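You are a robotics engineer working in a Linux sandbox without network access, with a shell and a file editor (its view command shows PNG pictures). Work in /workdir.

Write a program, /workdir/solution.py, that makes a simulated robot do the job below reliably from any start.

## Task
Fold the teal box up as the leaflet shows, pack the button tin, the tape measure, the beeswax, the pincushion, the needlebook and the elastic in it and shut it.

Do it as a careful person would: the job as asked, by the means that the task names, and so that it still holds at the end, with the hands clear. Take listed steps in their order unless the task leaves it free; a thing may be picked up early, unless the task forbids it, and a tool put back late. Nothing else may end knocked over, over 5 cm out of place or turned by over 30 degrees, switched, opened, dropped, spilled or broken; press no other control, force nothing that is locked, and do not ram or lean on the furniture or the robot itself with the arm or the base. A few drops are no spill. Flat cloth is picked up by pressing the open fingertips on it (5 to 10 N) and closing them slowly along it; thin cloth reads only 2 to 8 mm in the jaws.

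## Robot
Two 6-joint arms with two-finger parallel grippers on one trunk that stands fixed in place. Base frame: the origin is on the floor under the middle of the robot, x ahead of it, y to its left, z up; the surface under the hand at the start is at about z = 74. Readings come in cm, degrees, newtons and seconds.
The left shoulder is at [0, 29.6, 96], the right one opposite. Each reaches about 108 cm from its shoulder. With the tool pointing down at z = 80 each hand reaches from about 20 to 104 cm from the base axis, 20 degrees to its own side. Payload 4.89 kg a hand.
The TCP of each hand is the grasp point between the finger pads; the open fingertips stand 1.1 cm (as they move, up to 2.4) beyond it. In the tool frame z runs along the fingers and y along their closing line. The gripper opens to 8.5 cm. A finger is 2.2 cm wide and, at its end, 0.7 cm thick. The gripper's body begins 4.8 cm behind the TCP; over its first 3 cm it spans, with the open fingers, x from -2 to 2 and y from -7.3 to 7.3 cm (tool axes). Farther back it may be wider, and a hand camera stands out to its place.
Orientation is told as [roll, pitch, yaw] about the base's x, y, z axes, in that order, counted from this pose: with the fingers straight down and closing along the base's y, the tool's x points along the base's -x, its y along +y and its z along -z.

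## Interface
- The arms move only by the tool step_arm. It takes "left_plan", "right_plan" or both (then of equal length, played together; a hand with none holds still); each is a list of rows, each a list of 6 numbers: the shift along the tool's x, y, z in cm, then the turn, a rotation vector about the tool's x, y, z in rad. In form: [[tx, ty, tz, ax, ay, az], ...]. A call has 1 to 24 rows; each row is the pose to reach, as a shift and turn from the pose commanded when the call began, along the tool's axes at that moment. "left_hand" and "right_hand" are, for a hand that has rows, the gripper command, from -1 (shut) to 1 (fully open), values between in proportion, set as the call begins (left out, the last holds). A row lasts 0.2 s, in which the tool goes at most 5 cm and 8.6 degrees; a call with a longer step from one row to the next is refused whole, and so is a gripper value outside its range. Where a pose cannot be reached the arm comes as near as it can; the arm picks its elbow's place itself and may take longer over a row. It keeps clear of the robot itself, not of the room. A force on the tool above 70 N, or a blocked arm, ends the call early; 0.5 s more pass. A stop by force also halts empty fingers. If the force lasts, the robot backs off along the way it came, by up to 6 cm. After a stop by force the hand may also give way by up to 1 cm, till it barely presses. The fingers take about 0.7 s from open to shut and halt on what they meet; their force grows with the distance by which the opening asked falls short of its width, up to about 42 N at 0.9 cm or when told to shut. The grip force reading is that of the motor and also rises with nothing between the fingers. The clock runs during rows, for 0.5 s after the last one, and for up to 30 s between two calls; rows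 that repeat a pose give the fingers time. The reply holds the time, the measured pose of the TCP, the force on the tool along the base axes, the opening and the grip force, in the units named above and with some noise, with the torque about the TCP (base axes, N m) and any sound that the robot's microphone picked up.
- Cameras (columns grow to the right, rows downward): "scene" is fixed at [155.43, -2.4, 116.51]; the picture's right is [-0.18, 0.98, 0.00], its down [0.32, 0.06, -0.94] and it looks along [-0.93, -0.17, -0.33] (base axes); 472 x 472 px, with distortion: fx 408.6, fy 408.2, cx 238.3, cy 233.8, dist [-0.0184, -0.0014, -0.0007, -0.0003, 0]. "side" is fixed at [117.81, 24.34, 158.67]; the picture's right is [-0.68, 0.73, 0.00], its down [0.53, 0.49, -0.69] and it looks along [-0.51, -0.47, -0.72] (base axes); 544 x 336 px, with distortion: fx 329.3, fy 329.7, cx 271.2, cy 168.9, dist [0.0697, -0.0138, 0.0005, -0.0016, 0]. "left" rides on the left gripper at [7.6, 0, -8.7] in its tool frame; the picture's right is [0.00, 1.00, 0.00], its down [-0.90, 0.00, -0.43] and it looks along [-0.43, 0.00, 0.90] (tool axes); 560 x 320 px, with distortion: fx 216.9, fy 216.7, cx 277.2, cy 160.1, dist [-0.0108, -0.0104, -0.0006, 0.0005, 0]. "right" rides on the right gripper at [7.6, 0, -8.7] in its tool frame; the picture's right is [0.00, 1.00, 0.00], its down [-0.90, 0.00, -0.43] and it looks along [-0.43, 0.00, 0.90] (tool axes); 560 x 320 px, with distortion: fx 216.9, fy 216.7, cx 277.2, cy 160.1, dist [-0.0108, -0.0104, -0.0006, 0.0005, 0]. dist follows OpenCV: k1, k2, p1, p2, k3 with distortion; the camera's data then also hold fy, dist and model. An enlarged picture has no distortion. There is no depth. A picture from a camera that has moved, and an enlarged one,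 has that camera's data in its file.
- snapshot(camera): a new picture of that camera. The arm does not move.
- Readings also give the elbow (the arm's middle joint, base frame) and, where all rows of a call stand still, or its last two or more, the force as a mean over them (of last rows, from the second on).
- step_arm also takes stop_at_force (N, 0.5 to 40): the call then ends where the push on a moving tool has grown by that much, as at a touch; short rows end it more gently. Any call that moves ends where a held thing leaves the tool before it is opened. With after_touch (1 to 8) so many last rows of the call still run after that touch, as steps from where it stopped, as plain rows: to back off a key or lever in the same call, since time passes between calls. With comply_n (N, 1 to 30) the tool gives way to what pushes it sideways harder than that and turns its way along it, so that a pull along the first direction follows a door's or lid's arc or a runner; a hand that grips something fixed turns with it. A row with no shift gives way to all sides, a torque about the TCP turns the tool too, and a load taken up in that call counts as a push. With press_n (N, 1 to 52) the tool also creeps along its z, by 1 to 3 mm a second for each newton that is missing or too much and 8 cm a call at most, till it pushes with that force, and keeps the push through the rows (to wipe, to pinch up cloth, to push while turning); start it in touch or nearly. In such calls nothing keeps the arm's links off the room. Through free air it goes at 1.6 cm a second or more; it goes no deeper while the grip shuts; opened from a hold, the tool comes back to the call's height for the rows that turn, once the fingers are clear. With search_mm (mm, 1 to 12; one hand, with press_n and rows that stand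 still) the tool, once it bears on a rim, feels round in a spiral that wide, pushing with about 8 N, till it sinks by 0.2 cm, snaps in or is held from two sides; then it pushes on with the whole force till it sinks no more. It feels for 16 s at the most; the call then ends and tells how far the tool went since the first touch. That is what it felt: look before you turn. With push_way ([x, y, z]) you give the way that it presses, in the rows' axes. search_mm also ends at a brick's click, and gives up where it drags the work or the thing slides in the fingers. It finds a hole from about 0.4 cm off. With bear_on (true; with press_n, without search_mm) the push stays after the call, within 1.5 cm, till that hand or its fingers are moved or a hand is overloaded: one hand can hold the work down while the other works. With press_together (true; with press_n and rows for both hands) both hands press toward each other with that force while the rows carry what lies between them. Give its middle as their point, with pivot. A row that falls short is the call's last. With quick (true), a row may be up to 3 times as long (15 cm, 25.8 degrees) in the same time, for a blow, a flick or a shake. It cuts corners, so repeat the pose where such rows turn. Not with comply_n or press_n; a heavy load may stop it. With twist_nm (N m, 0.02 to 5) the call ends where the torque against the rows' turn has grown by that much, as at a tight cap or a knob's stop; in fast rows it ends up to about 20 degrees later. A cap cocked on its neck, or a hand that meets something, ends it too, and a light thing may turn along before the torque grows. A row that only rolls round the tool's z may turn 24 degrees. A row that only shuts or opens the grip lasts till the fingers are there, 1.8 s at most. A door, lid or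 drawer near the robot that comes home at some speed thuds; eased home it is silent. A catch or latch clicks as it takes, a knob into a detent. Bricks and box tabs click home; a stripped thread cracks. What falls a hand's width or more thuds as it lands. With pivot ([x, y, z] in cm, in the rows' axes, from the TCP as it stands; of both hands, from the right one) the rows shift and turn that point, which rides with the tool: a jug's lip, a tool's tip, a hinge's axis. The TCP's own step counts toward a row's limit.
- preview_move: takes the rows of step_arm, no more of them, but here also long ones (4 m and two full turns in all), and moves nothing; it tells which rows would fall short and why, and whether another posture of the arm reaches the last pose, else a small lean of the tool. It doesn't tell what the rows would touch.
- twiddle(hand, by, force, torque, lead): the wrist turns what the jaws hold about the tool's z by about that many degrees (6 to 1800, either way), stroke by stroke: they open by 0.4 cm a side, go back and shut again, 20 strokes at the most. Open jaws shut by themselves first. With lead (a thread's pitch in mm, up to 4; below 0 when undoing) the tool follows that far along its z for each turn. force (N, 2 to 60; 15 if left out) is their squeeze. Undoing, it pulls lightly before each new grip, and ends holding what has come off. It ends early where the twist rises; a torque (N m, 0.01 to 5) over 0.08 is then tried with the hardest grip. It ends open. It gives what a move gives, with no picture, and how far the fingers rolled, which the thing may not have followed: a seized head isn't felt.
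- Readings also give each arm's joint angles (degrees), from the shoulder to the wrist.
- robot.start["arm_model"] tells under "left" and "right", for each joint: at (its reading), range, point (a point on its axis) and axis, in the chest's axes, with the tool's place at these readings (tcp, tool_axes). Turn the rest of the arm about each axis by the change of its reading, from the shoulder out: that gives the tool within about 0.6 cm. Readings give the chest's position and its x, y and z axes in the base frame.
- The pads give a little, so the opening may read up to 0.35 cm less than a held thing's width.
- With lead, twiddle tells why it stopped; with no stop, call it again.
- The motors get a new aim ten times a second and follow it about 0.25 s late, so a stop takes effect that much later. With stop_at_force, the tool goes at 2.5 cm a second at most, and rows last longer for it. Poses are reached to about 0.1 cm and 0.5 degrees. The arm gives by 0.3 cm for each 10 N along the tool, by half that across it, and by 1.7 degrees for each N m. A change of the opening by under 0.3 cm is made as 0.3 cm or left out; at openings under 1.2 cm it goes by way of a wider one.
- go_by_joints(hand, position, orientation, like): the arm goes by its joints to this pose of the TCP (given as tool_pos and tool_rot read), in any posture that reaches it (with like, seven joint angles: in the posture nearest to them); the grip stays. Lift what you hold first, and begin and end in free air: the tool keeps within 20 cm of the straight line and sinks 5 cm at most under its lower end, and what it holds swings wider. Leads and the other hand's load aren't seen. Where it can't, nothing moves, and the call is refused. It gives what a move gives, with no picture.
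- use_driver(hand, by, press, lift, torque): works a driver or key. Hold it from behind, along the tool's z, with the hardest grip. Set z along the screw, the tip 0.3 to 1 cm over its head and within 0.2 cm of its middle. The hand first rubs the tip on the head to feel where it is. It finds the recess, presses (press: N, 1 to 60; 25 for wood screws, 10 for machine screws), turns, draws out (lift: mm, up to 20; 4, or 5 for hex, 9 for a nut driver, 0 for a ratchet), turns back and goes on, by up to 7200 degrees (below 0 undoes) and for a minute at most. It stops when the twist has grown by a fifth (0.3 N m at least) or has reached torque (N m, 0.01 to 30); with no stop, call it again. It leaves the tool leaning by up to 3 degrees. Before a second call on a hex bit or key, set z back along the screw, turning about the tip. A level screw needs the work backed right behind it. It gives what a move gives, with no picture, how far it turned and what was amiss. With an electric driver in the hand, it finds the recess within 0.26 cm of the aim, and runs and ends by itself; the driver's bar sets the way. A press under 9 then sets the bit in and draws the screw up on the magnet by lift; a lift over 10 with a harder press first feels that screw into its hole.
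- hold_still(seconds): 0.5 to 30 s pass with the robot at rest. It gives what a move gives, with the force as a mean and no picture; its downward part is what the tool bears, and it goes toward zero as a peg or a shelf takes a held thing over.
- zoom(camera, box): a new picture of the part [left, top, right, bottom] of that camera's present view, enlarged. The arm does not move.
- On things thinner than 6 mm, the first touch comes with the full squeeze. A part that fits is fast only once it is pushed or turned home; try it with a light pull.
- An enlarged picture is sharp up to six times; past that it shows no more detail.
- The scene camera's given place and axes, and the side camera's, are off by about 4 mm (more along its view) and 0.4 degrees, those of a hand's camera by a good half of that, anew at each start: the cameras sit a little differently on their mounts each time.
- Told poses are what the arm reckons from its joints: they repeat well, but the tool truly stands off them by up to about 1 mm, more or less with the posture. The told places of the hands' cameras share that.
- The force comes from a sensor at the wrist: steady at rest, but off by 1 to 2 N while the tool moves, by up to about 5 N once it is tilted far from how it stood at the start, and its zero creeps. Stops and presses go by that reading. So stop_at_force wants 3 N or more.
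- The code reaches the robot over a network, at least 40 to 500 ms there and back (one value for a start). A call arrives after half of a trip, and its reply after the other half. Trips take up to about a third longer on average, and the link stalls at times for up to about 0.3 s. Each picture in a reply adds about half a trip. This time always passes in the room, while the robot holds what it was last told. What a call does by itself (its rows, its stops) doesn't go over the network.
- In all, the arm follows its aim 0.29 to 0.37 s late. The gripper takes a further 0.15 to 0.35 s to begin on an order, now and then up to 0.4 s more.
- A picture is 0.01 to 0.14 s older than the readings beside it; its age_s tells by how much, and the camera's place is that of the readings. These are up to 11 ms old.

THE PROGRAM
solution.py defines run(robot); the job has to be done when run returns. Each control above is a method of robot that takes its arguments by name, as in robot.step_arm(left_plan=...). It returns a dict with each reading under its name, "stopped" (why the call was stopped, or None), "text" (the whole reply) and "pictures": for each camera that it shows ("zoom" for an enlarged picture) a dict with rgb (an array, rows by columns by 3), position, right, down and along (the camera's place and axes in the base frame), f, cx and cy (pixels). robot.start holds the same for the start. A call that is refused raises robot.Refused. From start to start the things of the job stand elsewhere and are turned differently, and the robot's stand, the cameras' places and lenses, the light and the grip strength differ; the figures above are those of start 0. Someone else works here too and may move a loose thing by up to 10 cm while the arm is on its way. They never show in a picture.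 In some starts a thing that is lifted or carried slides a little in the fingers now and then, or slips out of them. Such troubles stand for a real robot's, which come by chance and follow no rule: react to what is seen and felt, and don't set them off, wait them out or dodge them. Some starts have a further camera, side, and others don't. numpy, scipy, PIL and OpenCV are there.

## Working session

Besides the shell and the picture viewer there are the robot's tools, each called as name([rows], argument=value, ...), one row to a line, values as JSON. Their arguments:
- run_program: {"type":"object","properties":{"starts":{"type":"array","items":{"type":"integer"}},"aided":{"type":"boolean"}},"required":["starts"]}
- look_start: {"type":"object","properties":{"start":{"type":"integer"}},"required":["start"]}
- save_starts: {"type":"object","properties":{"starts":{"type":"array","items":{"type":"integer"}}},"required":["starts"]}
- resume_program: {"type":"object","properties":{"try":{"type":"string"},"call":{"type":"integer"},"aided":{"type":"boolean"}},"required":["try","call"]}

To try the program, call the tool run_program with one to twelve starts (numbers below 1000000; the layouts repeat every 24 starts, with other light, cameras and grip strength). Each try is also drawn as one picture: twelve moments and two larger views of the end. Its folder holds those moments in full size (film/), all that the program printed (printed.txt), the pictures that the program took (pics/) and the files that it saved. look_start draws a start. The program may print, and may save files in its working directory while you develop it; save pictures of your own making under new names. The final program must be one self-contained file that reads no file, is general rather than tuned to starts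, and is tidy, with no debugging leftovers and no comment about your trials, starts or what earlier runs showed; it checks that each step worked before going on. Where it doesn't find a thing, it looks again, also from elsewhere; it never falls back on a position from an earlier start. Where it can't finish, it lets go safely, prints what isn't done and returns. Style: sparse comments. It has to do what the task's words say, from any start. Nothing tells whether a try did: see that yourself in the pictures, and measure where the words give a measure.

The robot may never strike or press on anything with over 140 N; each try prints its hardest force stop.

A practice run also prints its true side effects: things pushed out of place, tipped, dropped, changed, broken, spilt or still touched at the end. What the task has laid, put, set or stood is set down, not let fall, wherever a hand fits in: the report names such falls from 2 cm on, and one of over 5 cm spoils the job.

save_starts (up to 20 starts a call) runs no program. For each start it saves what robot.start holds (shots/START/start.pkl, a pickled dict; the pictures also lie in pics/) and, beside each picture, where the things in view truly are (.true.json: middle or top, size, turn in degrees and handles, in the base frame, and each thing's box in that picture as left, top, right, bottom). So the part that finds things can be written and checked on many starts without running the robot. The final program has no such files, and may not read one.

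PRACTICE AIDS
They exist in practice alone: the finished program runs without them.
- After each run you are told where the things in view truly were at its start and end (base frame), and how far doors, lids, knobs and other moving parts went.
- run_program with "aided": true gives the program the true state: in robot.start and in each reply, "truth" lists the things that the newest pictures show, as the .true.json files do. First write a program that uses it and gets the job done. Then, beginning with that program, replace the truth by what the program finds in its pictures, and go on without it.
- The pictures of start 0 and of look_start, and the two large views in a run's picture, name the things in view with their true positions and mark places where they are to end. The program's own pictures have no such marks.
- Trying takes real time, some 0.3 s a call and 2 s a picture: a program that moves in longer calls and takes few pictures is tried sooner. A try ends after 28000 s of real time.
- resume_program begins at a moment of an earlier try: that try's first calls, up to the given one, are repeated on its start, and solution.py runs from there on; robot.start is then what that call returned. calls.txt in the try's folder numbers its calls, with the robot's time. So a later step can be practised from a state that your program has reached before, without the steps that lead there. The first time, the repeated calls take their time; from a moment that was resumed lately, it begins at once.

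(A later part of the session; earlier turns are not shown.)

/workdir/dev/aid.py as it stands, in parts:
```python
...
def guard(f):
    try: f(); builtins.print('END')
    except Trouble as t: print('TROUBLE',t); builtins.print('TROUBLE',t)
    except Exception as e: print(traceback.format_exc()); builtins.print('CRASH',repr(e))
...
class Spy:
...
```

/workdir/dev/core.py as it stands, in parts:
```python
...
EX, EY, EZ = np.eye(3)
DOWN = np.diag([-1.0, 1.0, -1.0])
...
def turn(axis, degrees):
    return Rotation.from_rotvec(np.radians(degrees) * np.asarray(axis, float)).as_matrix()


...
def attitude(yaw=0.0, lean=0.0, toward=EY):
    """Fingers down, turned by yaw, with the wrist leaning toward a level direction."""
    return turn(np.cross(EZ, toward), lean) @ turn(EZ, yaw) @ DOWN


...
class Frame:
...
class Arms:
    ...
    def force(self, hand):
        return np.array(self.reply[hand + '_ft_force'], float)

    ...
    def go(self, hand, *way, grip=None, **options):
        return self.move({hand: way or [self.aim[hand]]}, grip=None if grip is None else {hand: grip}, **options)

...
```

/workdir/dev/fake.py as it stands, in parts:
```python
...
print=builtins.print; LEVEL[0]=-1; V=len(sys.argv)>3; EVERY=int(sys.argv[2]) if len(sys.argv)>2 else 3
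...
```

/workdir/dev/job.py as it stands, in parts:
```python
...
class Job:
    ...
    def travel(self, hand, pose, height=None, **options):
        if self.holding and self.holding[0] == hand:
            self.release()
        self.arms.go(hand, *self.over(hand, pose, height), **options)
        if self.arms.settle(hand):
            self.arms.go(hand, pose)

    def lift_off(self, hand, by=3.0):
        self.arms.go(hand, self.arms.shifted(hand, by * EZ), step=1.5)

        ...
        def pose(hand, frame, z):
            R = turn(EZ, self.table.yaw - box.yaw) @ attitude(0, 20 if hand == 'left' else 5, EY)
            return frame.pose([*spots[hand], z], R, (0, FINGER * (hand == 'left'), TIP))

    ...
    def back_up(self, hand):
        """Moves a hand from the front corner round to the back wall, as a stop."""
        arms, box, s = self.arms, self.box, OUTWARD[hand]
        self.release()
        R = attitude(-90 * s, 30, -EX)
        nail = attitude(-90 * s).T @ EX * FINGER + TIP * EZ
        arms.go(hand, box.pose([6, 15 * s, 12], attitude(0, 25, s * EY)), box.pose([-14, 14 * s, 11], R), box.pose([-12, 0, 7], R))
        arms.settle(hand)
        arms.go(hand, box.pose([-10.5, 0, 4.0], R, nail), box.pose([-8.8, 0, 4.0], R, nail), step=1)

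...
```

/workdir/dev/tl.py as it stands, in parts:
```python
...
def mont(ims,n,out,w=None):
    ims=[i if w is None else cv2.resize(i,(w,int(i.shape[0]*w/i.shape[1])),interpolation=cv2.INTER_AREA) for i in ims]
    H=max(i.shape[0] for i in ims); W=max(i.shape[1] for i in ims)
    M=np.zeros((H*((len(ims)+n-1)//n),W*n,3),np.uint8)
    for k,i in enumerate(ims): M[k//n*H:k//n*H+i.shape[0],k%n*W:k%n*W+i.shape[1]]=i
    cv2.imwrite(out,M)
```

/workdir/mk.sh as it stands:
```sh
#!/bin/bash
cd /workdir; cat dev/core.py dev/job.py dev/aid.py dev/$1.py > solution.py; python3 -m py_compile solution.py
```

```bash
cd /workdir && python3 - <<'P'
s=open('dev/job.py').read()
def rep(a,b):
    global s
    assert a in s,a
    s=s.replace(a,b)
rep("R = attitude(-90 * s, 30, -EX)","R = turn(EX, -14 * s) @ attitude(-90 * s, 34, -EX)")
open('dev/job.py','w').write(s)
P
(python3 dev/fake.py 0 1; echo; python3 dev/fake.py 8 1) 2>&1 | grep -i "shut\|back_up\|TROUBLE"
cat > dev/x3.py <<'P'
def run(robot):
    job=Job(Spy(robot)); arms=job.arms; sp=arms.robot; e=job.eyes
    def body():
        rng=np.random.default_rng(int(arms.pose('left')[0][0]*100)); f=job.table=Frame([20,2,74.07],0)
        job.travel('left',f.pose([30,20,25],attitude(),(0,0,0)))
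        job.travel('right',f.pose([17,-27+3,3],attitude()),grip=0)
        out={0:[],1:[]}
        for i in range(60):
            k=i%2; R=attitude(rng.uniform(-1.5,1.5),1.5*k,np.array([.7,.7,0])); x=rng.uniform(12,20); y=-24.5+rng.uniform(-.3,.3)
            arms.go('right',f.pose([x,y,1.5],R),f.pose([x,y,.8],R))
            try: arms.go('right',f.pose([x,y,-0.1],R),step=0.3); arms.go('right',f.pose([x,y,-0.4],R),step=0.3)
            except Trouble as t: print('SPIKE',k,t)
            out[k].append(arms.force('right')[2]); arms.go('right',f.pose([x,y,1.5],R))
            if i==0: print(arms.reply['text'][-300:])
        print(np.round(out[0]),np.round(out[1]))
    guard(body)
P
./mk.sh x3; grep -h -i "hardest\|stops so far" -r runs/044_start0/printed.txt | head -3
```

```text
shut_lid                                      leaflet 17.3 arms 3.4 elbow 56 unreachable 0
lift_off<shut_lid                             leaflet 17.4 arms 3.5 elbow 99 unreachable 0
travel<hold_corner<shut_lid                   leaflet 40.2 arms 3.4 elbow 81 unreachable 0
shut_lid                                      leaflet 17.7 arms 3.4 elbow 56 unreachable 0
lift_off<shut_lid                             leaflet 17.8 arms 3.5 elbow 99 unreachable 0
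```

run_program(starts=[14,9,20])

```text
start 14: the program ran to its end; ended at 250 s after 233 calls; force stops 9, the hardest at 105 N; side effects: none; picture: runs/045_start14/film.png
truly, at the start (base frame, cm): teal box middle [64.0, -13.4, 74.3], turned 78.0 degrees; button tin middle [102.0, -31.0, 75.9], turned -180.0 degrees; teal box inside top [63.9, -13.4, 74.4], turned 78.0 degrees; tape measure middle [93.0, -22.0, 75.8], turned -180.0 degrees; beeswax middle [102.0, -13.0, 75.8], turned -180.0 degrees; pincushion middle [93.0, -31.0, 75.9], turned -180.0 degrees; needlebook middle [102.0, -22.0, 75.8], turned -176.0 degrees; elastic middle [93.0, -13.0, 75.8], turned 177.0 degrees; helicopter leaflet middle [48.0, -48.9, 87.3], turned 0.0 degrees; lower rotor middle [62.5, -62.3, 74.7], turned 0.0 degrees; teal box right back ear middle [55.5, 0.9, 74.3], turned to 0.0 degrees (shut 90.0, open 0.0); helicopter frame middle [56.5, -68.5, 75.8], turned 0.0 degrees; teal box left side middle [61.5, -25.5, 74.3], turned to 0.0 degrees (shut 90.0, open 0.0); teal box right lid wing middle [44.4, 2.2, 74.3], turned to 0.0 degrees (shut 90.0, open 0.0); teal box right side middle [66.6, -1.4, 74.3], turned to 0.0 degrees (shut 90.0, open 0.0); teal box left back ear middle [50.5, -23.1, 74.3], turned to 0.0 degrees (shut 90.0, open 0.0)
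truly, at the end (base frame, cm): teal box middle [64.1, -13.1, 74.3], turned 77.0 degrees; button tin middle [102.0, -31.0, 75.9], turned -180.0 degrees; teal box inside top [63.9, -13.1, 74.4], turned 77.0 degrees; tape measure middle [93.0, -22.0, 75.8], turned -180.0 degrees; beeswax middle [102.0, -13.0, 75.8], turned -180.0 degrees; pincushion middle [93.0, -31.0, 75.9], turned -180.0 degrees; needlebook middle [102.0, -22.0, 75.8], turned -176.0 degrees; elastic middle [93.0, -13.0, 75.8], turned 177.0 degrees; teal box left lid wing middle [39.6, -19.0, 74.3], turned to -0.0 degrees (shut 90.0, open 0.0); teal box lid flap middle [32.5, -5.7, 74.3], turned to -0.0 degrees (shut 90.0, open 0.0); teal box lid middle [42.5, -8.1, 74.3], turned to -0.0 degrees (shut 90.0, open 0.0); teal box left back ear middle [50.3, -22.5, 74.3], turned to 0.0 degrees (shut 90.0, open 0.0); teal box back wall middle [53.1, -10.5, 74.3], turned to 0.0 degrees (shut 90.0, open 0.0); teal box right lid wing middle [44.8, 3.0, 74.3], turned to -0.0 degrees (shut 90.0, open 0.0); teal box left side middle [61.3, -25.1, 74.3], turned to -0.0 degrees (shut 90.0, open 0.0); helicopter leaflet middle [48.0, -48.9, 87.3], turned 0.0 degrees
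truly, parts that move: teal box right back ear turns from 90 (shut) to 0 (open) degrees: 0 at the start, 0 to 0 on the way, 0 at the end; teal box left side turns from 90 (shut) to 0 (open) degrees: 0 at the start, 0 to 0 on the way, -0 at the end; teal box right lid wing turns from 90 (shut) to 0 (open) degrees: 0 at the start, 0 to 0 on the way, -0 at the end; teal box right side turns from 90 (shut) to 0 (open) degrees: 0 at the start, 0 to 0 on the way, 0 at the end; teal box left back ear turns from 90 (shut) to 0 (open) degrees: 0 at the start, 0 to 0 on the way, 0 at the end; teal box lid turns from 90 (shut) to 0 (open) degrees: -0 at the start, -0 to -0 on the way, -0 at the end; teal box left lid wing turns from 90 (shut) to 0 (open) degrees: 0 at the start, -0.3 to 0 on the way, -0 at the end; teal box lid flap turns from 90 (shut) to 0 (open) degrees: 0 at the start, 0 to 0 on the way, -0 at the end
END

start 9: the program ran to its end; ended at 303 s after 238 calls; force stops 4, the hardest at 70 N; side effects: none; picture: runs/045_start9/film.png
truly, at the start (base frame, cm): teal box middle [61.5, -12.3, 74.3], turned 75.0 degrees; button tin middle [102.0, -31.0, 75.9], turned 180.0 degrees; teal box inside top [61.4, -12.3, 74.4], turned 75.0 degrees; tape measure middle [93.0, -22.0, 75.8], turned 180.0 degrees; beeswax middle [102.0, -13.0, 75.8], turned 180.0 degrees; pincushion middle [93.0, -31.0, 75.9], turned 180.0 degrees; needlebook middle [102.0, -22.1, 75.8], turned -176.0 degrees; elastic middle [93.0, -13.0, 75.8], turned 177.0 degrees; teal box right back ear middle [53.9, 2.5, 74.3], turned to 0.0 degrees (shut 90.0, open 0.0); teal box right lid wing middle [42.8, 4.5, 74.3], turned to 0.0 degrees (shut 90.0, open 0.0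); helicopter leaflet middle [48.0, -48.9, 87.3], turned 0.0 degrees; teal box right side middle [64.8, -0.4, 74.3], turned to -0.0 degrees (shut 90.0, open 0.0); teal box left back ear middle [47.4, -21.2, 74.3], turned to 0.0 degrees (shut 90.0, open 0.0); teal box left side middle [58.3, -24.2, 74.3], turned to 0.0 degrees (shut 90.0, open 0.0); teal box left lid wing middle [36.9, -17.3, 74.3], turned to 0.0 degrees (shut 90.0, open 0.0); teal box back wall middle [50.6, -9.3, 74.3], turned to -0.0 degrees (shut 90.0, open 0.0)
truly, at the end (base frame, cm): teal box middle [61.5, -12.3, 74.3], turned 75.0 degrees; button tin middle [102.0, -31.0, 75.9], turned 180.0 degrees; teal box inside top [61.4, -12.3, 74.4], turned 75.0 degrees; tape measure middle [93.0, -22.0, 75.8], turned 180.0 degrees; beeswax middle [102.0, -13.0, 75.8], turned 180.0 degrees; pincushion middle [93.0, -31.0, 75.9], turned 180.0 degrees; needlebook middle [102.0, -22.1, 75.8], turned -176.0 degrees; elastic middle [93.0, -13.0, 75.8], turned 177.0 degrees; teal box left lid wing middle [36.9, -17.3, 74.3], turned to 0.0 degrees (shut 90.0, open 0.0); teal box left back ear middle [47.4, -21.2, 74.3], turned to 0.0 degrees (shut 90.0, open 0.0); teal box lid middle [40.2, -6.5, 74.3], turned to -0.0 degrees (shut 90.0, open 0.0); teal box back wall middle [50.6, -9.3, 74.3], turned to -0.0 degrees (shut 90.0, open 0.0); teal box left side middle [58.3, -24.2, 74.3], turned to 0.0 degrees (shut 90.0, open 0.0); teal box lid flap middle [30.2, -3.8, 74.3], turned to 0.0 degrees (shut 90.0, open 0.0); teal box right lid wing middle [42.8, 4.5, 74.3], turned to 0.0 degrees (shut 90.0, open 0.0); helicopter leaflet middle [48.0, -48.9, 87.3], turned 0.0 degrees
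truly, parts that move: teal box right back ear turns from 90 (shut) to 0 (open) degrees: 0 at the start, 0 to 0 on the way, 0 at the end; teal box right lid wing turns from 90 (shut) to 0 (open) degrees: 0 at the start, 0 to 0 on the way, 0 at the end; teal box right side turns from 90 (shut) to 0 (open) degrees: -0 at the start, -0 to -0 on the way, -0 at the end; teal box left back ear turns from 90 (shut) to 0 (open) degrees: 0 at the start, 0 to 0 on the way, 0 at the end; teal box left side turns from 90 (shut) to 0 (open) degrees: 0 at the start, 0 to 0 on the way, 0 at the end; teal box left lid wing turns from 90 (shut) to 0 (open) degrees: 0 at the start, 0 to 0 on the way, 0 at the end; teal box back wall turns from 90 (shut) to 0 (open) degrees: -0 at the start, -0 to -0 on the way, -0 at the end; teal box lid turns from 90 (shut) to 0 (open) degrees: -0 at the start, -0 to -0 on the way, -0 at the end
END

start 20: the program ran to its end; ended at 295 s after 238 calls; force stops 6, the hardest at 90 N; side effects: mh leaflet tipped; mh leaflet was pushed out of place; picture: runs/045_start20/film.png
truly, at the start (base frame, cm): teal box middle [61.5, -12.4, 74.3], turned 71.0 degrees; button tin middle [102.0, -31.0, 75.9], turned -180.0 degrees; teal box inside top [61.4, -12.4, 74.4], turned 71.0 degrees; tape measure middle [93.0, -22.0, 75.8], turned -180.0 degrees; beeswax middle [102.0, -13.0, 75.8], turned -180.0 degrees; pincushion middle [93.0, -31.0, 75.9], turned -180.0 degrees; needlebook middle [102.0, -22.0, 75.8], turned -176.0 degrees; elastic middle [93.0, -13.0, 75.8], turned 177.0 degrees; helicopter leaflet middle [48.0, -48.9, 87.3], turned 0.0 degrees; lower rotor middle [62.5, -62.3, 74.7], turned 0.0 degrees; teal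 box left side middle [57.5, -24.1, 74.3], turned to 0.0 degrees (shut 90.0, open 0.0); teal box left front ear middle [68.2, -27.7, 74.3], turned to -0.0 degrees (shut 90.0, open 0.0); teal box right back ear middle [54.9, 2.9, 74.3], turned to 0.0 degrees (shut 90.0, open 0.0); helicopter frame middle [56.5, -68.5, 75.8], turned 0.0 degrees; teal box right lid wing middle [43.9, 5.5, 74.3], turned to 0.0 degrees (shut 90.0, open 0.0); teal box left back ear middle [46.9, -20.4, 74.3], turned to 0.0 degrees (shut 90.0, open 0.0)
truly, at the end (base frame, cm): teal box middle [62.9, -15.5, 74.3], turned 69.0 degrees; button tin middle [102.0, -31.0, 75.9], turned -180.0 degrees; teal box inside top [62.7, -15.4, 74.4], turned 69.0 degrees; tape measure middle [93.0, -22.0, 75.8], turned -180.0 degrees; beeswax middle [102.0, -13.0, 75.8], turned -180.0 degrees; pincushion middle [93.0, -31.0, 75.9], turned -180.0 degrees; needlebook middle [102.0, -22.0, 75.8], turned -176.0 degrees; elastic middle [93.0, -13.0, 75.8], turned 177.0 degrees; teal box left lid wing middle [37.8, -18.0, 74.3], turned to 0.0 degrees (shut 90.0, open 0.0); teal box left back ear middle [48.0, -22.9, 74.3], turned to 0.0 degrees (shut 90.0, open 0.0); teal box lid middle [42.2, -7.6, 74.3], turned to -0.0 degrees (shut 90.0, open 0.0); teal box lid flap middle [32.5, -3.9, 74.3], turned to 0.0 degrees (shut 90.0, open 0.0); helicopter leaflet middle [37.1, -37.1, 81.8], turned 0.0 degrees; teal box back wall middle [52.3, -11.4, 74.3], turned to 0.0 degrees (shut 90.0, open 0.0); teal box left side middle [58.5, -27.0, 74.3], turned to -0.0 degrees (shut 90.0, open 0.0); teal box right lid wing middle [45.9, 3.1, 74.3], turned to -0.0 degrees (shut 90.0, open 0.0)
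truly, parts that move: teal box left side turns from 90 (shut) to 0 (open) degrees: 0 at the start, 0 to 0 on the way, -0 at the end; teal box left front ear turns from 90 (shut) to 0 (open) degrees: -0 at the start, -0 to -0 on the way, -0 at the end; teal box right back ear turns from 90 (shut) to 0 (open) degrees: 0 at the start, 0 to 0 on the way, 0 at the end; teal box right lid wing turns from 90 (shut) to 0 (open) degrees: 0 at the start, 0 to 0 on the way, -0 at the end; teal box left back ear turns from 90 (shut) to 0 (open) degrees: 0 at the start, 0 to 0.1 on the way, 0 at the end; teal box right side turns from 90 (shut) to 0 (open) degrees: -0 at the start, -0 to -0 on the way, -0 at the end; teal box lid turns from 90 (shut) to 0 (open) degrees: -0 at the start, -0 to -0 on the way, -0 at the end; teal box left lid wing turns from 90 (shut) to 0 (open) degrees: 0 at the start, 0 to 0 on the way, 0 at the end
END
```

```bash
cd /workdir && for d in runs/045*; do cut -c1-300 $d/log.txt | tail -8; done
```

```text
SPIKE 1 stopped in row 3 (right hand): the force on the tool passed its limit at 70 N (the readings are from after the stop); the commanded pose is now the measured one
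 ! 190 stopped in row 3 (right hand): the force on the tool passed its limit at 105 N (the readings are from after the stop); the commanded pose is now the
SPIKE 0 stopped in row 3 (right hand): the force on the tool passed its limit at 105 N (the readings are from after the stop); the commanded pose is now the measured one
 ! 221 stopped in row 3 (right hand): the force on the tool passed its limit at 102 N (the readings are from after the stop); the commanded pose is now the
SPIKE 0 stopped in row 3 (right hand): the force on the tool passed its limit at 102 N (the readings are from after the stop); the commanded pose is now the measured one
 ! 228 stopped in row 3 (right hand): the force on the tool passed its limit at 76 N (the readings are from after the stop); the commanded pose is now the 
SPIKE 0 stopped in row 3 (right hand): the force on the tool passed its limit at 76 N (the readings are from after the stop); the commanded pose is now the measured one
[15. 16. 16.  2.  1. 25.  0. 21. 21.  0. 16. 16. 18. 16. 16. 17. 17. 16. 16. 16.  2. 16. 15. 16.  1. 19. 20. 20.  1. 11.] [16. 15. 16. 16. 16. 16. 21. 19. 16. 20. 21. 16. 16. 16. 16. 16. 19. 16. 16. 16.  1. 16. 16. 17. 18. 19. 18. 19. 16. 16.]
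SPIKE 0 stopped in row 3 (right hand): the force on the tool passed its limit at 90 N (the readings are from after the stop); the commanded pose is now the measured one
 ! 35 stopped in row 3 (right hand): the force on the tool passed its limit at 70 N (the readings are from after the stop); the commanded pose is now the 
SPIKE 0 stopped in row 3 (right hand): the force on the tool passed its limit at 70 N (the readings are from after the stop); the commanded pose is now the measured one
 ! 78 stopped in row 3 (right hand): the force on the tool passed its limit at 75 N (the readings are from after the stop); the commanded pose is now the 
SPIKE 1 stopped in row 3 (right hand): the force on the tool passed its limit at 75 N (the readings are from after the stop); the commanded pose is now the measured one
 ! 97 stopped in row 3 (right hand): the force on the tool passed its limit at 71 N (the readings are from after the stop); the commanded pose is now the 
SPIKE 0 stopped in row 3 (right hand): the force on the tool passed its limit at 71 N (the readings are from after the stop); the commanded pose is now the measured one
[10. 25. 25.  1.  0. 19. 19. 18. 19. 18. 16. 15.  0. 15. 12. 12. 14. 11. 13. 12. 13. 11. 12. 12. 12. 12. 12. 12. 12. 13.] [ 9. 25. 24. 16. 18. 19. 18. 18. 19. -0. 15. 15. 14. 15. 14. 15. 15. 15. 14. 15. 12. 11. 14. 12. 12. 13. 12. 12. 14. 12.]
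stops so far: 1, the hardest at 70 N
 ! 83 stopped in row 3 (right hand): the force on the tool passed its limit at 70 N (the readings are from after the stop); the commanded pose is now the 
SPIKE 0 stopped in row 3 (right hand): the force on the tool passed its limit at 70 N (the readings are from after the stop); the commanded pose is now the measured one
 ! 186 stopped in row 3 (right hand): the force on the tool passed its limit at 70 N (the readings are from after the stop); the commanded pose is now the 
SPIKE 0 stopped in row 3 (right hand): the force on the tool passed its limit at 70 N (the readings are from after the stop); the commanded pose is now the measured one
 ! 193 stopped in row 3 (right hand): the force on the tool passed its limit at 70 N (the readings are from after the stop); the commanded pose is now the 
SPIKE 0 stopped in row 3 (right hand): the force on the tool passed its limit at 70 N (the readings are from after the stop); the commanded pose is now the measured one
[ 0. 16. 16. 15. 15. 16. 15. 17. 16. 15.  3. 15. 15. 16. 15. 15. 16. 16. 16. 15. 15. 15. 15. -0.  1. 20. 19. 18. 18. 19.] [14. 16. 14. 14. 15. 14. 15. 15. 16. 15. 15. 15. 15. 15. 15. 15. 15. 14. 15. 16. 14. 15. 15. 15. 19. 18. 18. 18. 18. 18.]
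```

```bash
cd /workdir && grep -h -c "SPIKE 0" runs/045*/log.txt; grep -h -c "SPIKE 1" runs/045*/log.txt; grep -v "SPIKE\|passed its" runs/045_start20/log.txt | cut -c1-160 | head -12; grep -c leant runs/045*/log.txt; ls runs/045_start20/film; python3 - <<'P'
import sys; sys.path.insert(0,'dev')
from tl import *
F=sorted(glob.glob('runs/045_start20/film/*.png'))
mont([cv2.imread(f) for f in F[:4]],4,'dev/a.png',400)
P
```

```text
8
4
4
1
2
0
 ! 2 stopped in row 11 (right hand): the held thing left the tool']
gles: [10.8, 7.6, 0.0, 144.9, 153.6, 89.2, 11.7]
right_elbow: [11.38, -40.3, 138.08]
right joints allow a turn about the tool's z of: [160.0, -180.0]
chest position: [-0.03, 0.04, 96.0]
chest axes: [[1.0, 0.0, 0.0004], [0.0, 1.0, -0.0004], [-0.0004, 0.0004, 1.0]]
stops so far: 1, the hardest at 77 N
[10. 25. 25.  1.  0. 19. 19. 18. 19. 18. 16. 15.  0. 15. 12. 12. 14. 11. 13. 12. 13. 11. 12. 12. 12. 12. 12. 12. 12. 13.] [ 9. 25. 24. 16. 18. 19. 18. 18. 19. -
runs/045_start14/log.txt:0
runs/045_start20/log.txt:0
runs/045_start9/log.txt:0
00_0s.png
01_17s.png
02_39s.png
03_57s.png
04_81s.png
05_98s.png
06_123s.png
07_145s.png
08_181s.png
09_212s.png
10_262s.png
11_295s.png
```

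View /workdir/dev/a.png

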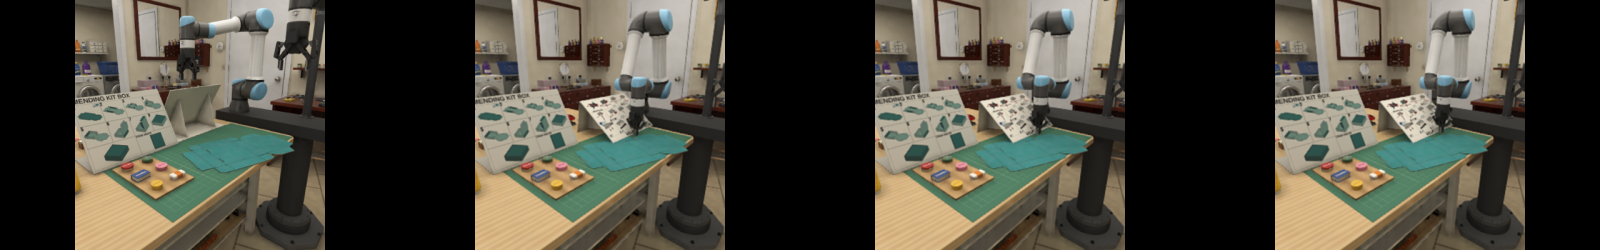

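```bash
cd /workdir
cat > dev/x3.py <<'P'
def run(robot):
    job=Job(Spy(robot)); arms=job.arms; sp=arms.robot; e=job.eyes
    def body():
        rng=np.random.default_rng(int(arms.pose('left')[0][0]*100)); f=job.table=Frame([20,2,74.07],0)
        job.travel('left',f.pose([30,20,25],attitude(),(0,0,0)))
        job.travel('right',f.pose([17,-20,30],attitude()),36,grip=0)
        V=[(3,0),(0,3),(3,3),(6,0),(5,3)]; out={k:0 for k in V}
        for i in range(110):
            k=V[i%5]; R=turn(EZ,rng.uniform(-1.5,1.5))@turn(EY,k[0])@turn(EX,k[1])@DOWN; x=rng.uniform(14,20); y=-23.5+rng.uniform(-.3,.3)
            arms.go('right',f.pose([x,y,1.5],R),f.pose([x,y,.8],R))
            try: arms.go('right',f.pose([x,y,-0.1],R),step=0.3)
            except Trouble as t: out[k]+=1
        print(out)
    guard(body)
P
./mk.sh x3
```

```text
(no output)
```

run_program(starts=[9,20])

```text
start 9: the program ran to its end; ended at 131 s after 91 calls; force stops 2, the hardest at 93 N; side effects: none; picture: runs/046_start9/film.png
truly, at the start (base frame, cm): teal box middle [61.5, -12.3, 74.3], turned 75.0 degrees; button tin middle [102.0, -31.0, 75.9], turned 180.0 degrees; teal box inside top [61.4, -12.3, 74.4], turned 75.0 degrees; tape measure middle [93.0, -22.0, 75.8], turned 180.0 degrees; beeswax middle [102.0, -13.0, 75.8], turned 180.0 degrees; pincushion middle [93.0, -31.0, 75.9], turned 180.0 degrees; needlebook middle [102.0, -22.1, 75.8], turned -176.0 degrees; elastic middle [93.0, -13.0, 75.8], turned 177.0 degrees; teal box right back ear middle [53.9, 2.5, 74.3], turned to 0.0 degrees (shut 90.0, open 0.0); teal box right lid wing middle [42.8, 4.5, 74.3], turned to 0.0 degrees (shut 90.0, open 0.0); helicopter leaflet middle [48.0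, -48.9, 87.3], turned 0.0 degrees; teal box right side middle [64.8, -0.4, 74.3], turned to -0.0 degrees (shut 90.0, open 0.0); teal box left back ear middle [47.4, -21.2, 74.3], turned to 0.0 degrees (shut 90.0, open 0.0); teal box left side middle [58.3, -24.2, 74.3], turned to 0.0 degrees (shut 90.0, open 0.0); teal box left lid wing middle [36.9, -17.3, 74.3], turned to 0.0 degrees (shut 90.0, open 0.0); teal box back wall middle [50.6, -9.3, 74.3], turned to -0.0 degrees (shut 90.0, open 0.0)
truly, at the end (base frame, cm): teal box middle [61.5, -12.3, 74.3], turned 75.0 degrees; button tin middle [102.0, -31.0, 75.9], turned 180.0 degrees; teal box inside top [61.4, -12.3, 74.4], turned 75.0 degrees; tape measure middle [93.0, -22.0, 75.8], turned 180.0 degrees; beeswax middle [102.0, -13.0, 75.8], turned 180.0 degrees; pincushion middle [93.0, -31.0, 75.9], turned 180.0 degrees; needlebook middle [102.0, -22.1, 75.8], turned -176.0 degrees; elastic middle [93.0, -13.0, 75.8], turned 177.0 degrees; teal box left lid wing middle [36.9, -17.3, 74.3], turned to 0.0 degrees (shut 90.0, open 0.0); teal box left back ear middle [47.4, -21.2, 74.3], turned to 0.0 degrees (shut 90.0, open 0.0); teal box lid middle [40.2, -6.5, 74.3], turned to -0.0 degrees (shut 90.0, open 0.0); teal box lid flap middle [30.2, -3.8, 74.3], turned to 0.0 degrees (shut 90.0, open 0.0); teal box back wall middle [50.6, -9.3, 74.3], turned to -0.0 degrees (shut 90.0, open 0.0); teal box left side middle [58.3, -24.2, 74.3], turned to 0.0 degrees (shut 90.0, open 0.0); teal box right lid wing middle [42.8, 4.5, 74.3], turned to 0.0 degrees (shut 90.0, open 0.0); teal box right back ear middle [53.9, 2.5, 74.3], turned to 0.0 degrees (shut 90.0, open 0.0)
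truly, parts that move: teal box right back ear turns from 90 (shut) to 0 (open) degrees: 0 at the start, 0 to 0 on the way, 0 at the end; teal box right lid wing turns from 90 (shut) to 0 (open) degrees: 0 at the start, 0 to 0 on the way, 0 at the end; teal box right side turns from 90 (shut) to 0 (open) degrees: -0 at the start, -0 to -0 on the way, -0 at the end; teal box left back ear turns from 90 (shut) to 0 (open) degrees: 0 at the start, 0 to 0 on the way, 0 at the end; teal box left side turns from 90 (shut) to 0 (open) degrees: 0 at the start, 0 to 0 on the way, 0 at the end; teal box left lid wing turns from 90 (shut) to 0 (open) degrees: 0 at the start, 0 to 0 on the way, 0 at the end; teal box back wall turns from 90 (shut) to 0 (open) degrees: -0 at the start, -0 to -0 on the way, -0 at the end; teal box lid turns from 90 (shut) to 0 (open) degrees: -0 at the start, -0 to -0 on the way, -0 at the end
TROUBLE stopped in row 3 (right hand): the force on the tool passed its limit at 93 N (the readings are from after the stop); the commanded pose is now the measured one

start 20: the program ran to its end; ended at 87 s after 61 calls; force stops 1, the hardest at 72 N; side effects: none; picture: runs/046_start20/film.png
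truly, at the start (base frame, cm): teal box middle [61.5, -12.4, 74.3], turned 71.0 degrees; button tin middle [102.0, -31.0, 75.9], turned -180.0 degrees; teal box inside top [61.4, -12.4, 74.4], turned 71.0 degrees; tape measure middle [93.0, -22.0, 75.8], turned -180.0 degrees; beeswax middle [102.0, -13.0, 75.8], turned -180.0 degrees; pincushion middle [93.0, -31.0, 75.9], turned -180.0 degrees; needlebook middle [102.0, -22.0, 75.8], turned -176.0 degrees; elastic middle [93.0, -13.0, 75.8], turned 177.0 degrees; helicopter leaflet middle [48.0, -48.9, 87.3], turned 0.0 degrees; lower rotor middle [62.5, -62.3, 74.7], turned 0.0 degrees; teal box left side middle [57.5, -24.1, 74.3], turned to 0.0 degrees (shut 90.0, open 0.0); teal box left front ear middle [68.2, -27.7, 74.3], turned to -0.0 degrees (shut 90.0, open 0.0); teal box right back ear middle [54.9, 2.9, 74.3], turned to 0.0 degrees (shut 90.0, open 0.0); helicopter frame middle [56.5, -68.5, 75.8], turned 0.0 degrees; teal box right lid wing middle [43.9, 5.5, 74.3], turned to 0.0 degrees (shut 90.0, open 0.0); teal box left back ear middle [46.9, -20.4, 74.3], turned to 0.0 degrees (shut 90.0, open 0.0)
truly, at the end (base frame, cm): teal box middle [61.5, -12.4, 74.3], turned 71.0 degrees; button tin middle [102.0, -31.0, 75.9], turned -180.0 degrees; teal box inside top [61.4, -12.4, 74.4], turned 71.0 degrees; tape measure middle [93.0, -22.0, 75.8], turned -180.0 degrees; beeswax middle [102.0, -13.0, 75.8], turned -180.0 degrees; pincushion middle [93.0, -31.0, 75.9], turned -180.0 degrees; needlebook middle [102.0, -22.0, 75.8], turned -176.0 degrees; elastic middle [93.0, -13.0, 75.8], turned 177.0 degrees; teal box left lid wing middle [36.6, -15.8, 74.3], turned to 0.0 degrees (shut 90.0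, open 0.0); teal box left back ear middle [46.9, -20.4, 74.3], turned to 0.0 degrees (shut 90.0, open 0.0); teal box lid middle [40.6, -5.3, 74.3], turned to -0.0 degrees (shut 90.0, open 0.0); teal box lid flap middle [30.8, -1.9, 74.3], turned to 0.0 degrees (shut 90.0, open 0.0); teal box back wall middle [50.8, -8.8, 74.3], turned to -0.0 degrees (shut 90.0, open 0.0); teal box left side middle [57.5, -24.1, 74.3], turned to 0.0 degrees (shut 90.0, open 0.0); teal box right lid wing middle [43.9, 5.5, 74.3], turned to 0.0 degrees (shut 90.0, open 0.0); helicopter leaflet middle [48.0, -49.0, 87.3], turned 0.0 degrees
truly, parts that move: teal box left side turns from 90 (shut) to 0 (open) degrees: 0 at the start, 0 to 0 on the way, 0 at the end; teal box left front ear turns from 90 (shut) to 0 (open) degrees: -0 at the start, -0 to -0 on the way, -0 at the end; teal box right back ear turns from 90 (shut) to 0 (open) degrees: 0 at the start, 0 to 0 on the way, 0 at the end; teal box right lid wing turns from 90 (shut) to 0 (open) degrees: 0 at the start, 0 to 0 on the way, 0 at the end; teal box left back ear turns from 90 (shut) to 0 (open) degrees: 0 at the start, 0 to 0 on the way, 0 at the end; teal box right side turns from 90 (shut) to 0 (open) degrees: -0 at the start, -0 to -0 on the way, -0 at the end; teal box lid turns from 90 (shut) to 0 (open) degrees: -0 at the start, -0 to -0 on the way, -0 at the end; teal box left lid wing turns from 90 (shut) to 0 (open) degrees: 0 at the start, 0 to 0 on the way, 0 at the end
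TROUBLE stopped in row 2 (right hand): the force on the tool passed its limit at 72 N (the readings are from after the stop); the commanded pose is now the measured one
```

```bash
cd /workdir && for d in runs/046*; do cut -c1-130 $d/log.txt | tail -5; done
```

```text
 ! 61 stopped in row 2 (right hand): the force on the tool passed its limit at 72 N (the readings are from after the stop); the co
TROUBLE stopped in row 2 (right hand): the force on the tool passed its limit at 72 N (the readings are from after the stop); the 
 ! 4 stopped in row 3 (right hand): the force on the tool passed its limit at 79 N (the readings are from after the stop); the com
 ! 91 stopped in row 3 (right hand): the force on the tool passed its limit at 93 N (the readings are from after the stop); the co
TROUBLE stopped in row 3 (right hand): the force on the tool passed its limit at 93 N (the readings are from after the stop); the 
```

```bash
cd /workdir && cat > dev/x3.py <<'P'
def run(robot):
    job=Job(Spy(robot)); arms=job.arms; sp=arms.robot; e=job.eyes
    def body():
        rng=np.random.default_rng(int(arms.pose('left')[0][0]*100)); f=job.table=Frame([20,2,74.07],0)
        job.travel('left',f.pose([30,20,25],attitude(),(0,0,0)))
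        job.travel('right',f.pose([17,-20,30],attitude()),36,grip=0)
        V=[(0,0),(0,-3),(3,-3),(0,-5)]; out={k:[] for k in V}
        for i in range(200):
            k=V[i%4]; R=turn(EZ,rng.uniform(-1.5,1.5))@turn(EY,k[0])@turn(EX,k[1])@DOWN; x=rng.uniform(14,20); y=-23.5+rng.uniform(-.3,.3)
            arms.go('right',f.pose([x,y,1.5],R),f.pose([x,y,.5],R))
            try:
                arms.go('right',f.pose([x,y,-0.05],R),f.pose([x,y,-0.05],R),f.pose([x+.6,y,-0.05],R),f.pose([x+.6,y,0.5],R),step=0.3)
            except Trouble as t:
                out[k].append(re.findall(r'\d+',str(t))[:2]); job.lift_off('right',1.5)
        builtins.print(out)
    guard(body)
P
./mk.sh x3
```

```text
(no output)
```

run_program(starts=[9,20])

```text
start 9: the program ran to its end; ended at 732 s after 403 calls; force stops 1, the hardest at 70 N; side effects: none; picture: runs/047_start9/film.png
truly, at the start (base frame, cm): teal box middle [61.5, -12.3, 74.3], turned 75.0 degrees; button tin middle [102.0, -31.0, 75.9], turned 180.0 degrees; teal box inside top [61.4, -12.3, 74.4], turned 75.0 degrees; tape measure middle [93.0, -22.0, 75.8], turned 180.0 degrees; beeswax middle [102.0, -13.0, 75.8], turned 180.0 degrees; pincushion middle [93.0, -31.0, 75.9], turned 180.0 degrees; needlebook middle [102.0, -22.1, 75.8], turned -176.0 degrees; elastic middle [93.0, -13.0, 75.8], turned 177.0 degrees; teal box right back ear middle [53.9, 2.5, 74.3], turned to 0.0 degrees (shut 90.0, open 0.0); teal box right lid wing middle [42.8, 4.5, 74.3], turned to 0.0 degrees (shut 90.0, open 0.0); helicopter leaflet middle [48.0, -48.9, 87.3], turned 0.0 degrees; teal box right side middle [64.8, -0.4, 74.3], turned to -0.0 degrees (shut 90.0, open 0.0); teal box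 left back ear middle [47.4, -21.2, 74.3], turned to 0.0 degrees (shut 90.0, open 0.0); teal box left side middle [58.3, -24.2, 74.3], turned to 0.0 degrees (shut 90.0, open 0.0); teal box left lid wing middle [36.9, -17.3, 74.3], turned to 0.0 degrees (shut 90.0, open 0.0); teal box back wall middle [50.6, -9.3, 74.3], turned to -0.0 degrees (shut 90.0, open 0.0)
truly, at the end (base frame, cm): teal box middle [61.5, -12.3, 74.3], turned 75.0 degrees; button tin middle [102.0, -31.0, 75.9], turned 180.0 degrees; teal box inside top [61.4, -12.3, 74.4], turned 75.0 degrees; tape measure middle [93.0, -22.0, 75.8], turned 180.0 degrees; beeswax middle [102.0, -13.0, 75.8], turned 180.0 degrees; pincushion middle [93.0, -31.0, 75.9], turned 180.0 degrees; needlebook middle [102.0, -22.1, 75.8], turned -176.0 degrees; elastic middle [93.0, -13.0, 75.8], turned 177.0 degrees; teal box left lid wing middle [36.9, -17.3, 74.3], turned to 0.0 degrees (shut 90.0, open 0.0); teal box left back ear middle [47.4, -21.2, 74.3], turned to 0.0 degrees (shut 90.0, open 0.0); teal box lid middle [40.2, -6.5, 74.3], turned to -0.0 degrees (shut 90.0, open 0.0); teal box back wall middle [50.6, -9.3, 74.3], turned to -0.0 degrees (shut 90.0, open 0.0); teal box left side middle [58.3, -24.2, 74.3], turned to 0.0 degrees (shut 90.0, open 0.0); teal box lid flap middle [30.2, -3.8, 74.3], turned to 0.0 degrees (shut 90.0, open 0.0); teal box right lid wing middle [42.8, 4.5, 74.3], turned to 0.0 degrees (shut 90.0, open 0.0); teal box right back ear middle [53.9, 2.5, 74.3], turned to 0.0 degrees (shut 90.0, open 0.0)
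truly, parts that move: teal box right back ear turns from 90 (shut) to 0 (open) degrees: 0 at the start, 0 to 0 on the way, 0 at the end; teal box right lid wing turns from 90 (shut) to 0 (open) degrees: 0 at the start, 0 to 0 on the way, 0 at the end; teal box right side turns from 90 (shut) to 0 (open) degrees: -0 at the start, -0 to -0 on the way, -0 at the end; teal box left back ear turns from 90 (shut) to 0 (open) degrees: 0 at the start, 0 to 0 on the way, 0 at the end; teal box left side turns from 90 (shut) to 0 (open) degrees: 0 at the start, 0 to 0 on the way, 0 at the end; teal box left lid wing turns from 90 (shut) to 0 (open) degrees: 0 at the start, 0 to 0 on the way, 0 at the end; teal box back wall turns from 90 (shut) to 0 (open) degrees: -0 at the start, -0 to -0 on the way, -0 at the end; teal box lid turns from 90 (shut) to 0 (open) degrees: -0 at the start, -0 to -0 on the way, -0 at the end
{(0, 0): [['7', '70']], (0, -3): [], (3, -3): [], (0, -5): []}
END

start 20: the program ran to its end; ended at 719 s after 412 calls; force stops 10, the hardest at 98 N; side effects: none; picture: runs/047_start20/film.png
truly, at the start (base frame, cm): teal box middle [61.5, -12.4, 74.3], turned 71.0 degrees; button tin middle [102.0, -31.0, 75.9], turned -180.0 degrees; teal box inside top [61.4, -12.4, 74.4], turned 71.0 degrees; tape measure middle [93.0, -22.0, 75.8], turned -180.0 degrees; beeswax middle [102.0, -13.0, 75.8], turned -180.0 degrees; pincushion middle [93.0, -31.0, 75.9], turned -180.0 degrees; needlebook middle [102.0, -22.0, 75.8], turned -176.0 degrees; elastic middle [93.0, -13.0, 75.8], turned 177.0 degrees; helicopter leaflet middle [48.0, -48.9, 87.3], turned 0.0 degrees; lower rotor middle [62.5, -62.3, 74.7], turned 0.0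 degrees; teal box left side middle [57.5, -24.1, 74.3], turned to 0.0 degrees (shut 90.0, open 0.0); teal box left front ear middle [68.2, -27.7, 74.3], turned to -0.0 degrees (shut 90.0, open 0.0); teal box right back ear middle [54.9, 2.9, 74.3], turned to 0.0 degrees (shut 90.0, open 0.0); helicopter frame middle [56.5, -68.5, 75.8], turned 0.0 degrees; teal box right lid wing middle [43.9, 5.5, 74.3], turned to 0.0 degrees (shut 90.0, open 0.0); teal box left back ear middle [46.9, -20.4, 74.3], turned to 0.0 degrees (shut 90.0, open 0.0)
truly, at the end (base frame, cm): teal box middle [61.5, -12.4, 74.3], turned 71.0 degrees; button tin middle [102.0, -31.0, 75.9], turned -180.0 degrees; teal box inside top [61.4, -12.4, 74.4], turned 71.0 degrees; tape measure middle [93.0, -22.0, 75.8], turned -180.0 degrees; beeswax middle [102.0, -13.0, 75.8], turned -180.0 degrees; pincushion middle [93.0, -31.0, 75.9], turned -180.0 degrees; needlebook middle [102.0, -22.0, 75.8], turned -176.0 degrees; elastic middle [93.0, -13.0, 75.8], turned 177.0 degrees; teal box left back ear middle [46.9, -20.4, 74.3], turned to 0.0 degrees (shut 90.0, open 0.0); teal box left lid wing middle [36.6, -15.8, 74.3], turned to 0.0 degrees (shut 90.0, open 0.0); teal box lid middle [40.6, -5.3, 74.3], turned to -0.0 degrees (shut 90.0, open 0.0); teal box back wall middle [50.8, -8.8, 74.3], turned to -0.0 degrees (shut 90.0, open 0.0); teal box left side middle [57.5, -24.1, 74.3], turned to 0.0 degrees (shut 90.0, open 0.0); teal box lid flap middle [30.8, -1.9, 74.3], turned to 0.0 degrees (shut 90.0, open 0.0); teal box right lid wing middle [43.9, 5.5, 74.3], turned to 0.0 degrees (shut 90.0, open 0.0); teal box right back ear middle [54.9, 2.9, 74.3], turned to 0.0 degrees (shut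 90.0, open 0.0)
truly, parts that move: teal box left side turns from 90 (shut) to 0 (open) degrees: 0 at the start, 0 to 0 on the way, 0 at the end; teal box left front ear turns from 90 (shut) to 0 (open) degrees: -0 at the start, -0 to -0 on the way, -0 at the end; teal box right back ear turns from 90 (shut) to 0 (open) degrees: 0 at the start, 0 to 0 on the way, 0 at the end; teal box right lid wing turns from 90 (shut) to 0 (open) degrees: 0 at the start, 0 to 0 on the way, 0 at the end; teal box left back ear turns from 90 (shut) to 0 (open) degrees: 0 at the start, 0 to 0 on the way, 0 at the end; teal box right side turns from 90 (shut) to 0 (open) degrees: -0 at the start, -0 to -0 on the way, -0 at the end; teal box lid turns from 90 (shut) to 0 (open) degrees: -0 at the start, -0 to -0 on the way, -0 at the end; teal box left lid wing turns from 90 (shut) to 0 (open) degrees: 0 at the start, 0 to 0 on the way, 0 at the end
{(0, 0): [['6', '70'], ['7', '78'], ['6', '70'], ['7', '70'], ['7', '70'], ['6', '74'], ['6', '98'], ['7', '70'], ['6', '70'], ['6', '70']], (0, -3): [], (3, -3): [], (0, -5): []}
END
```

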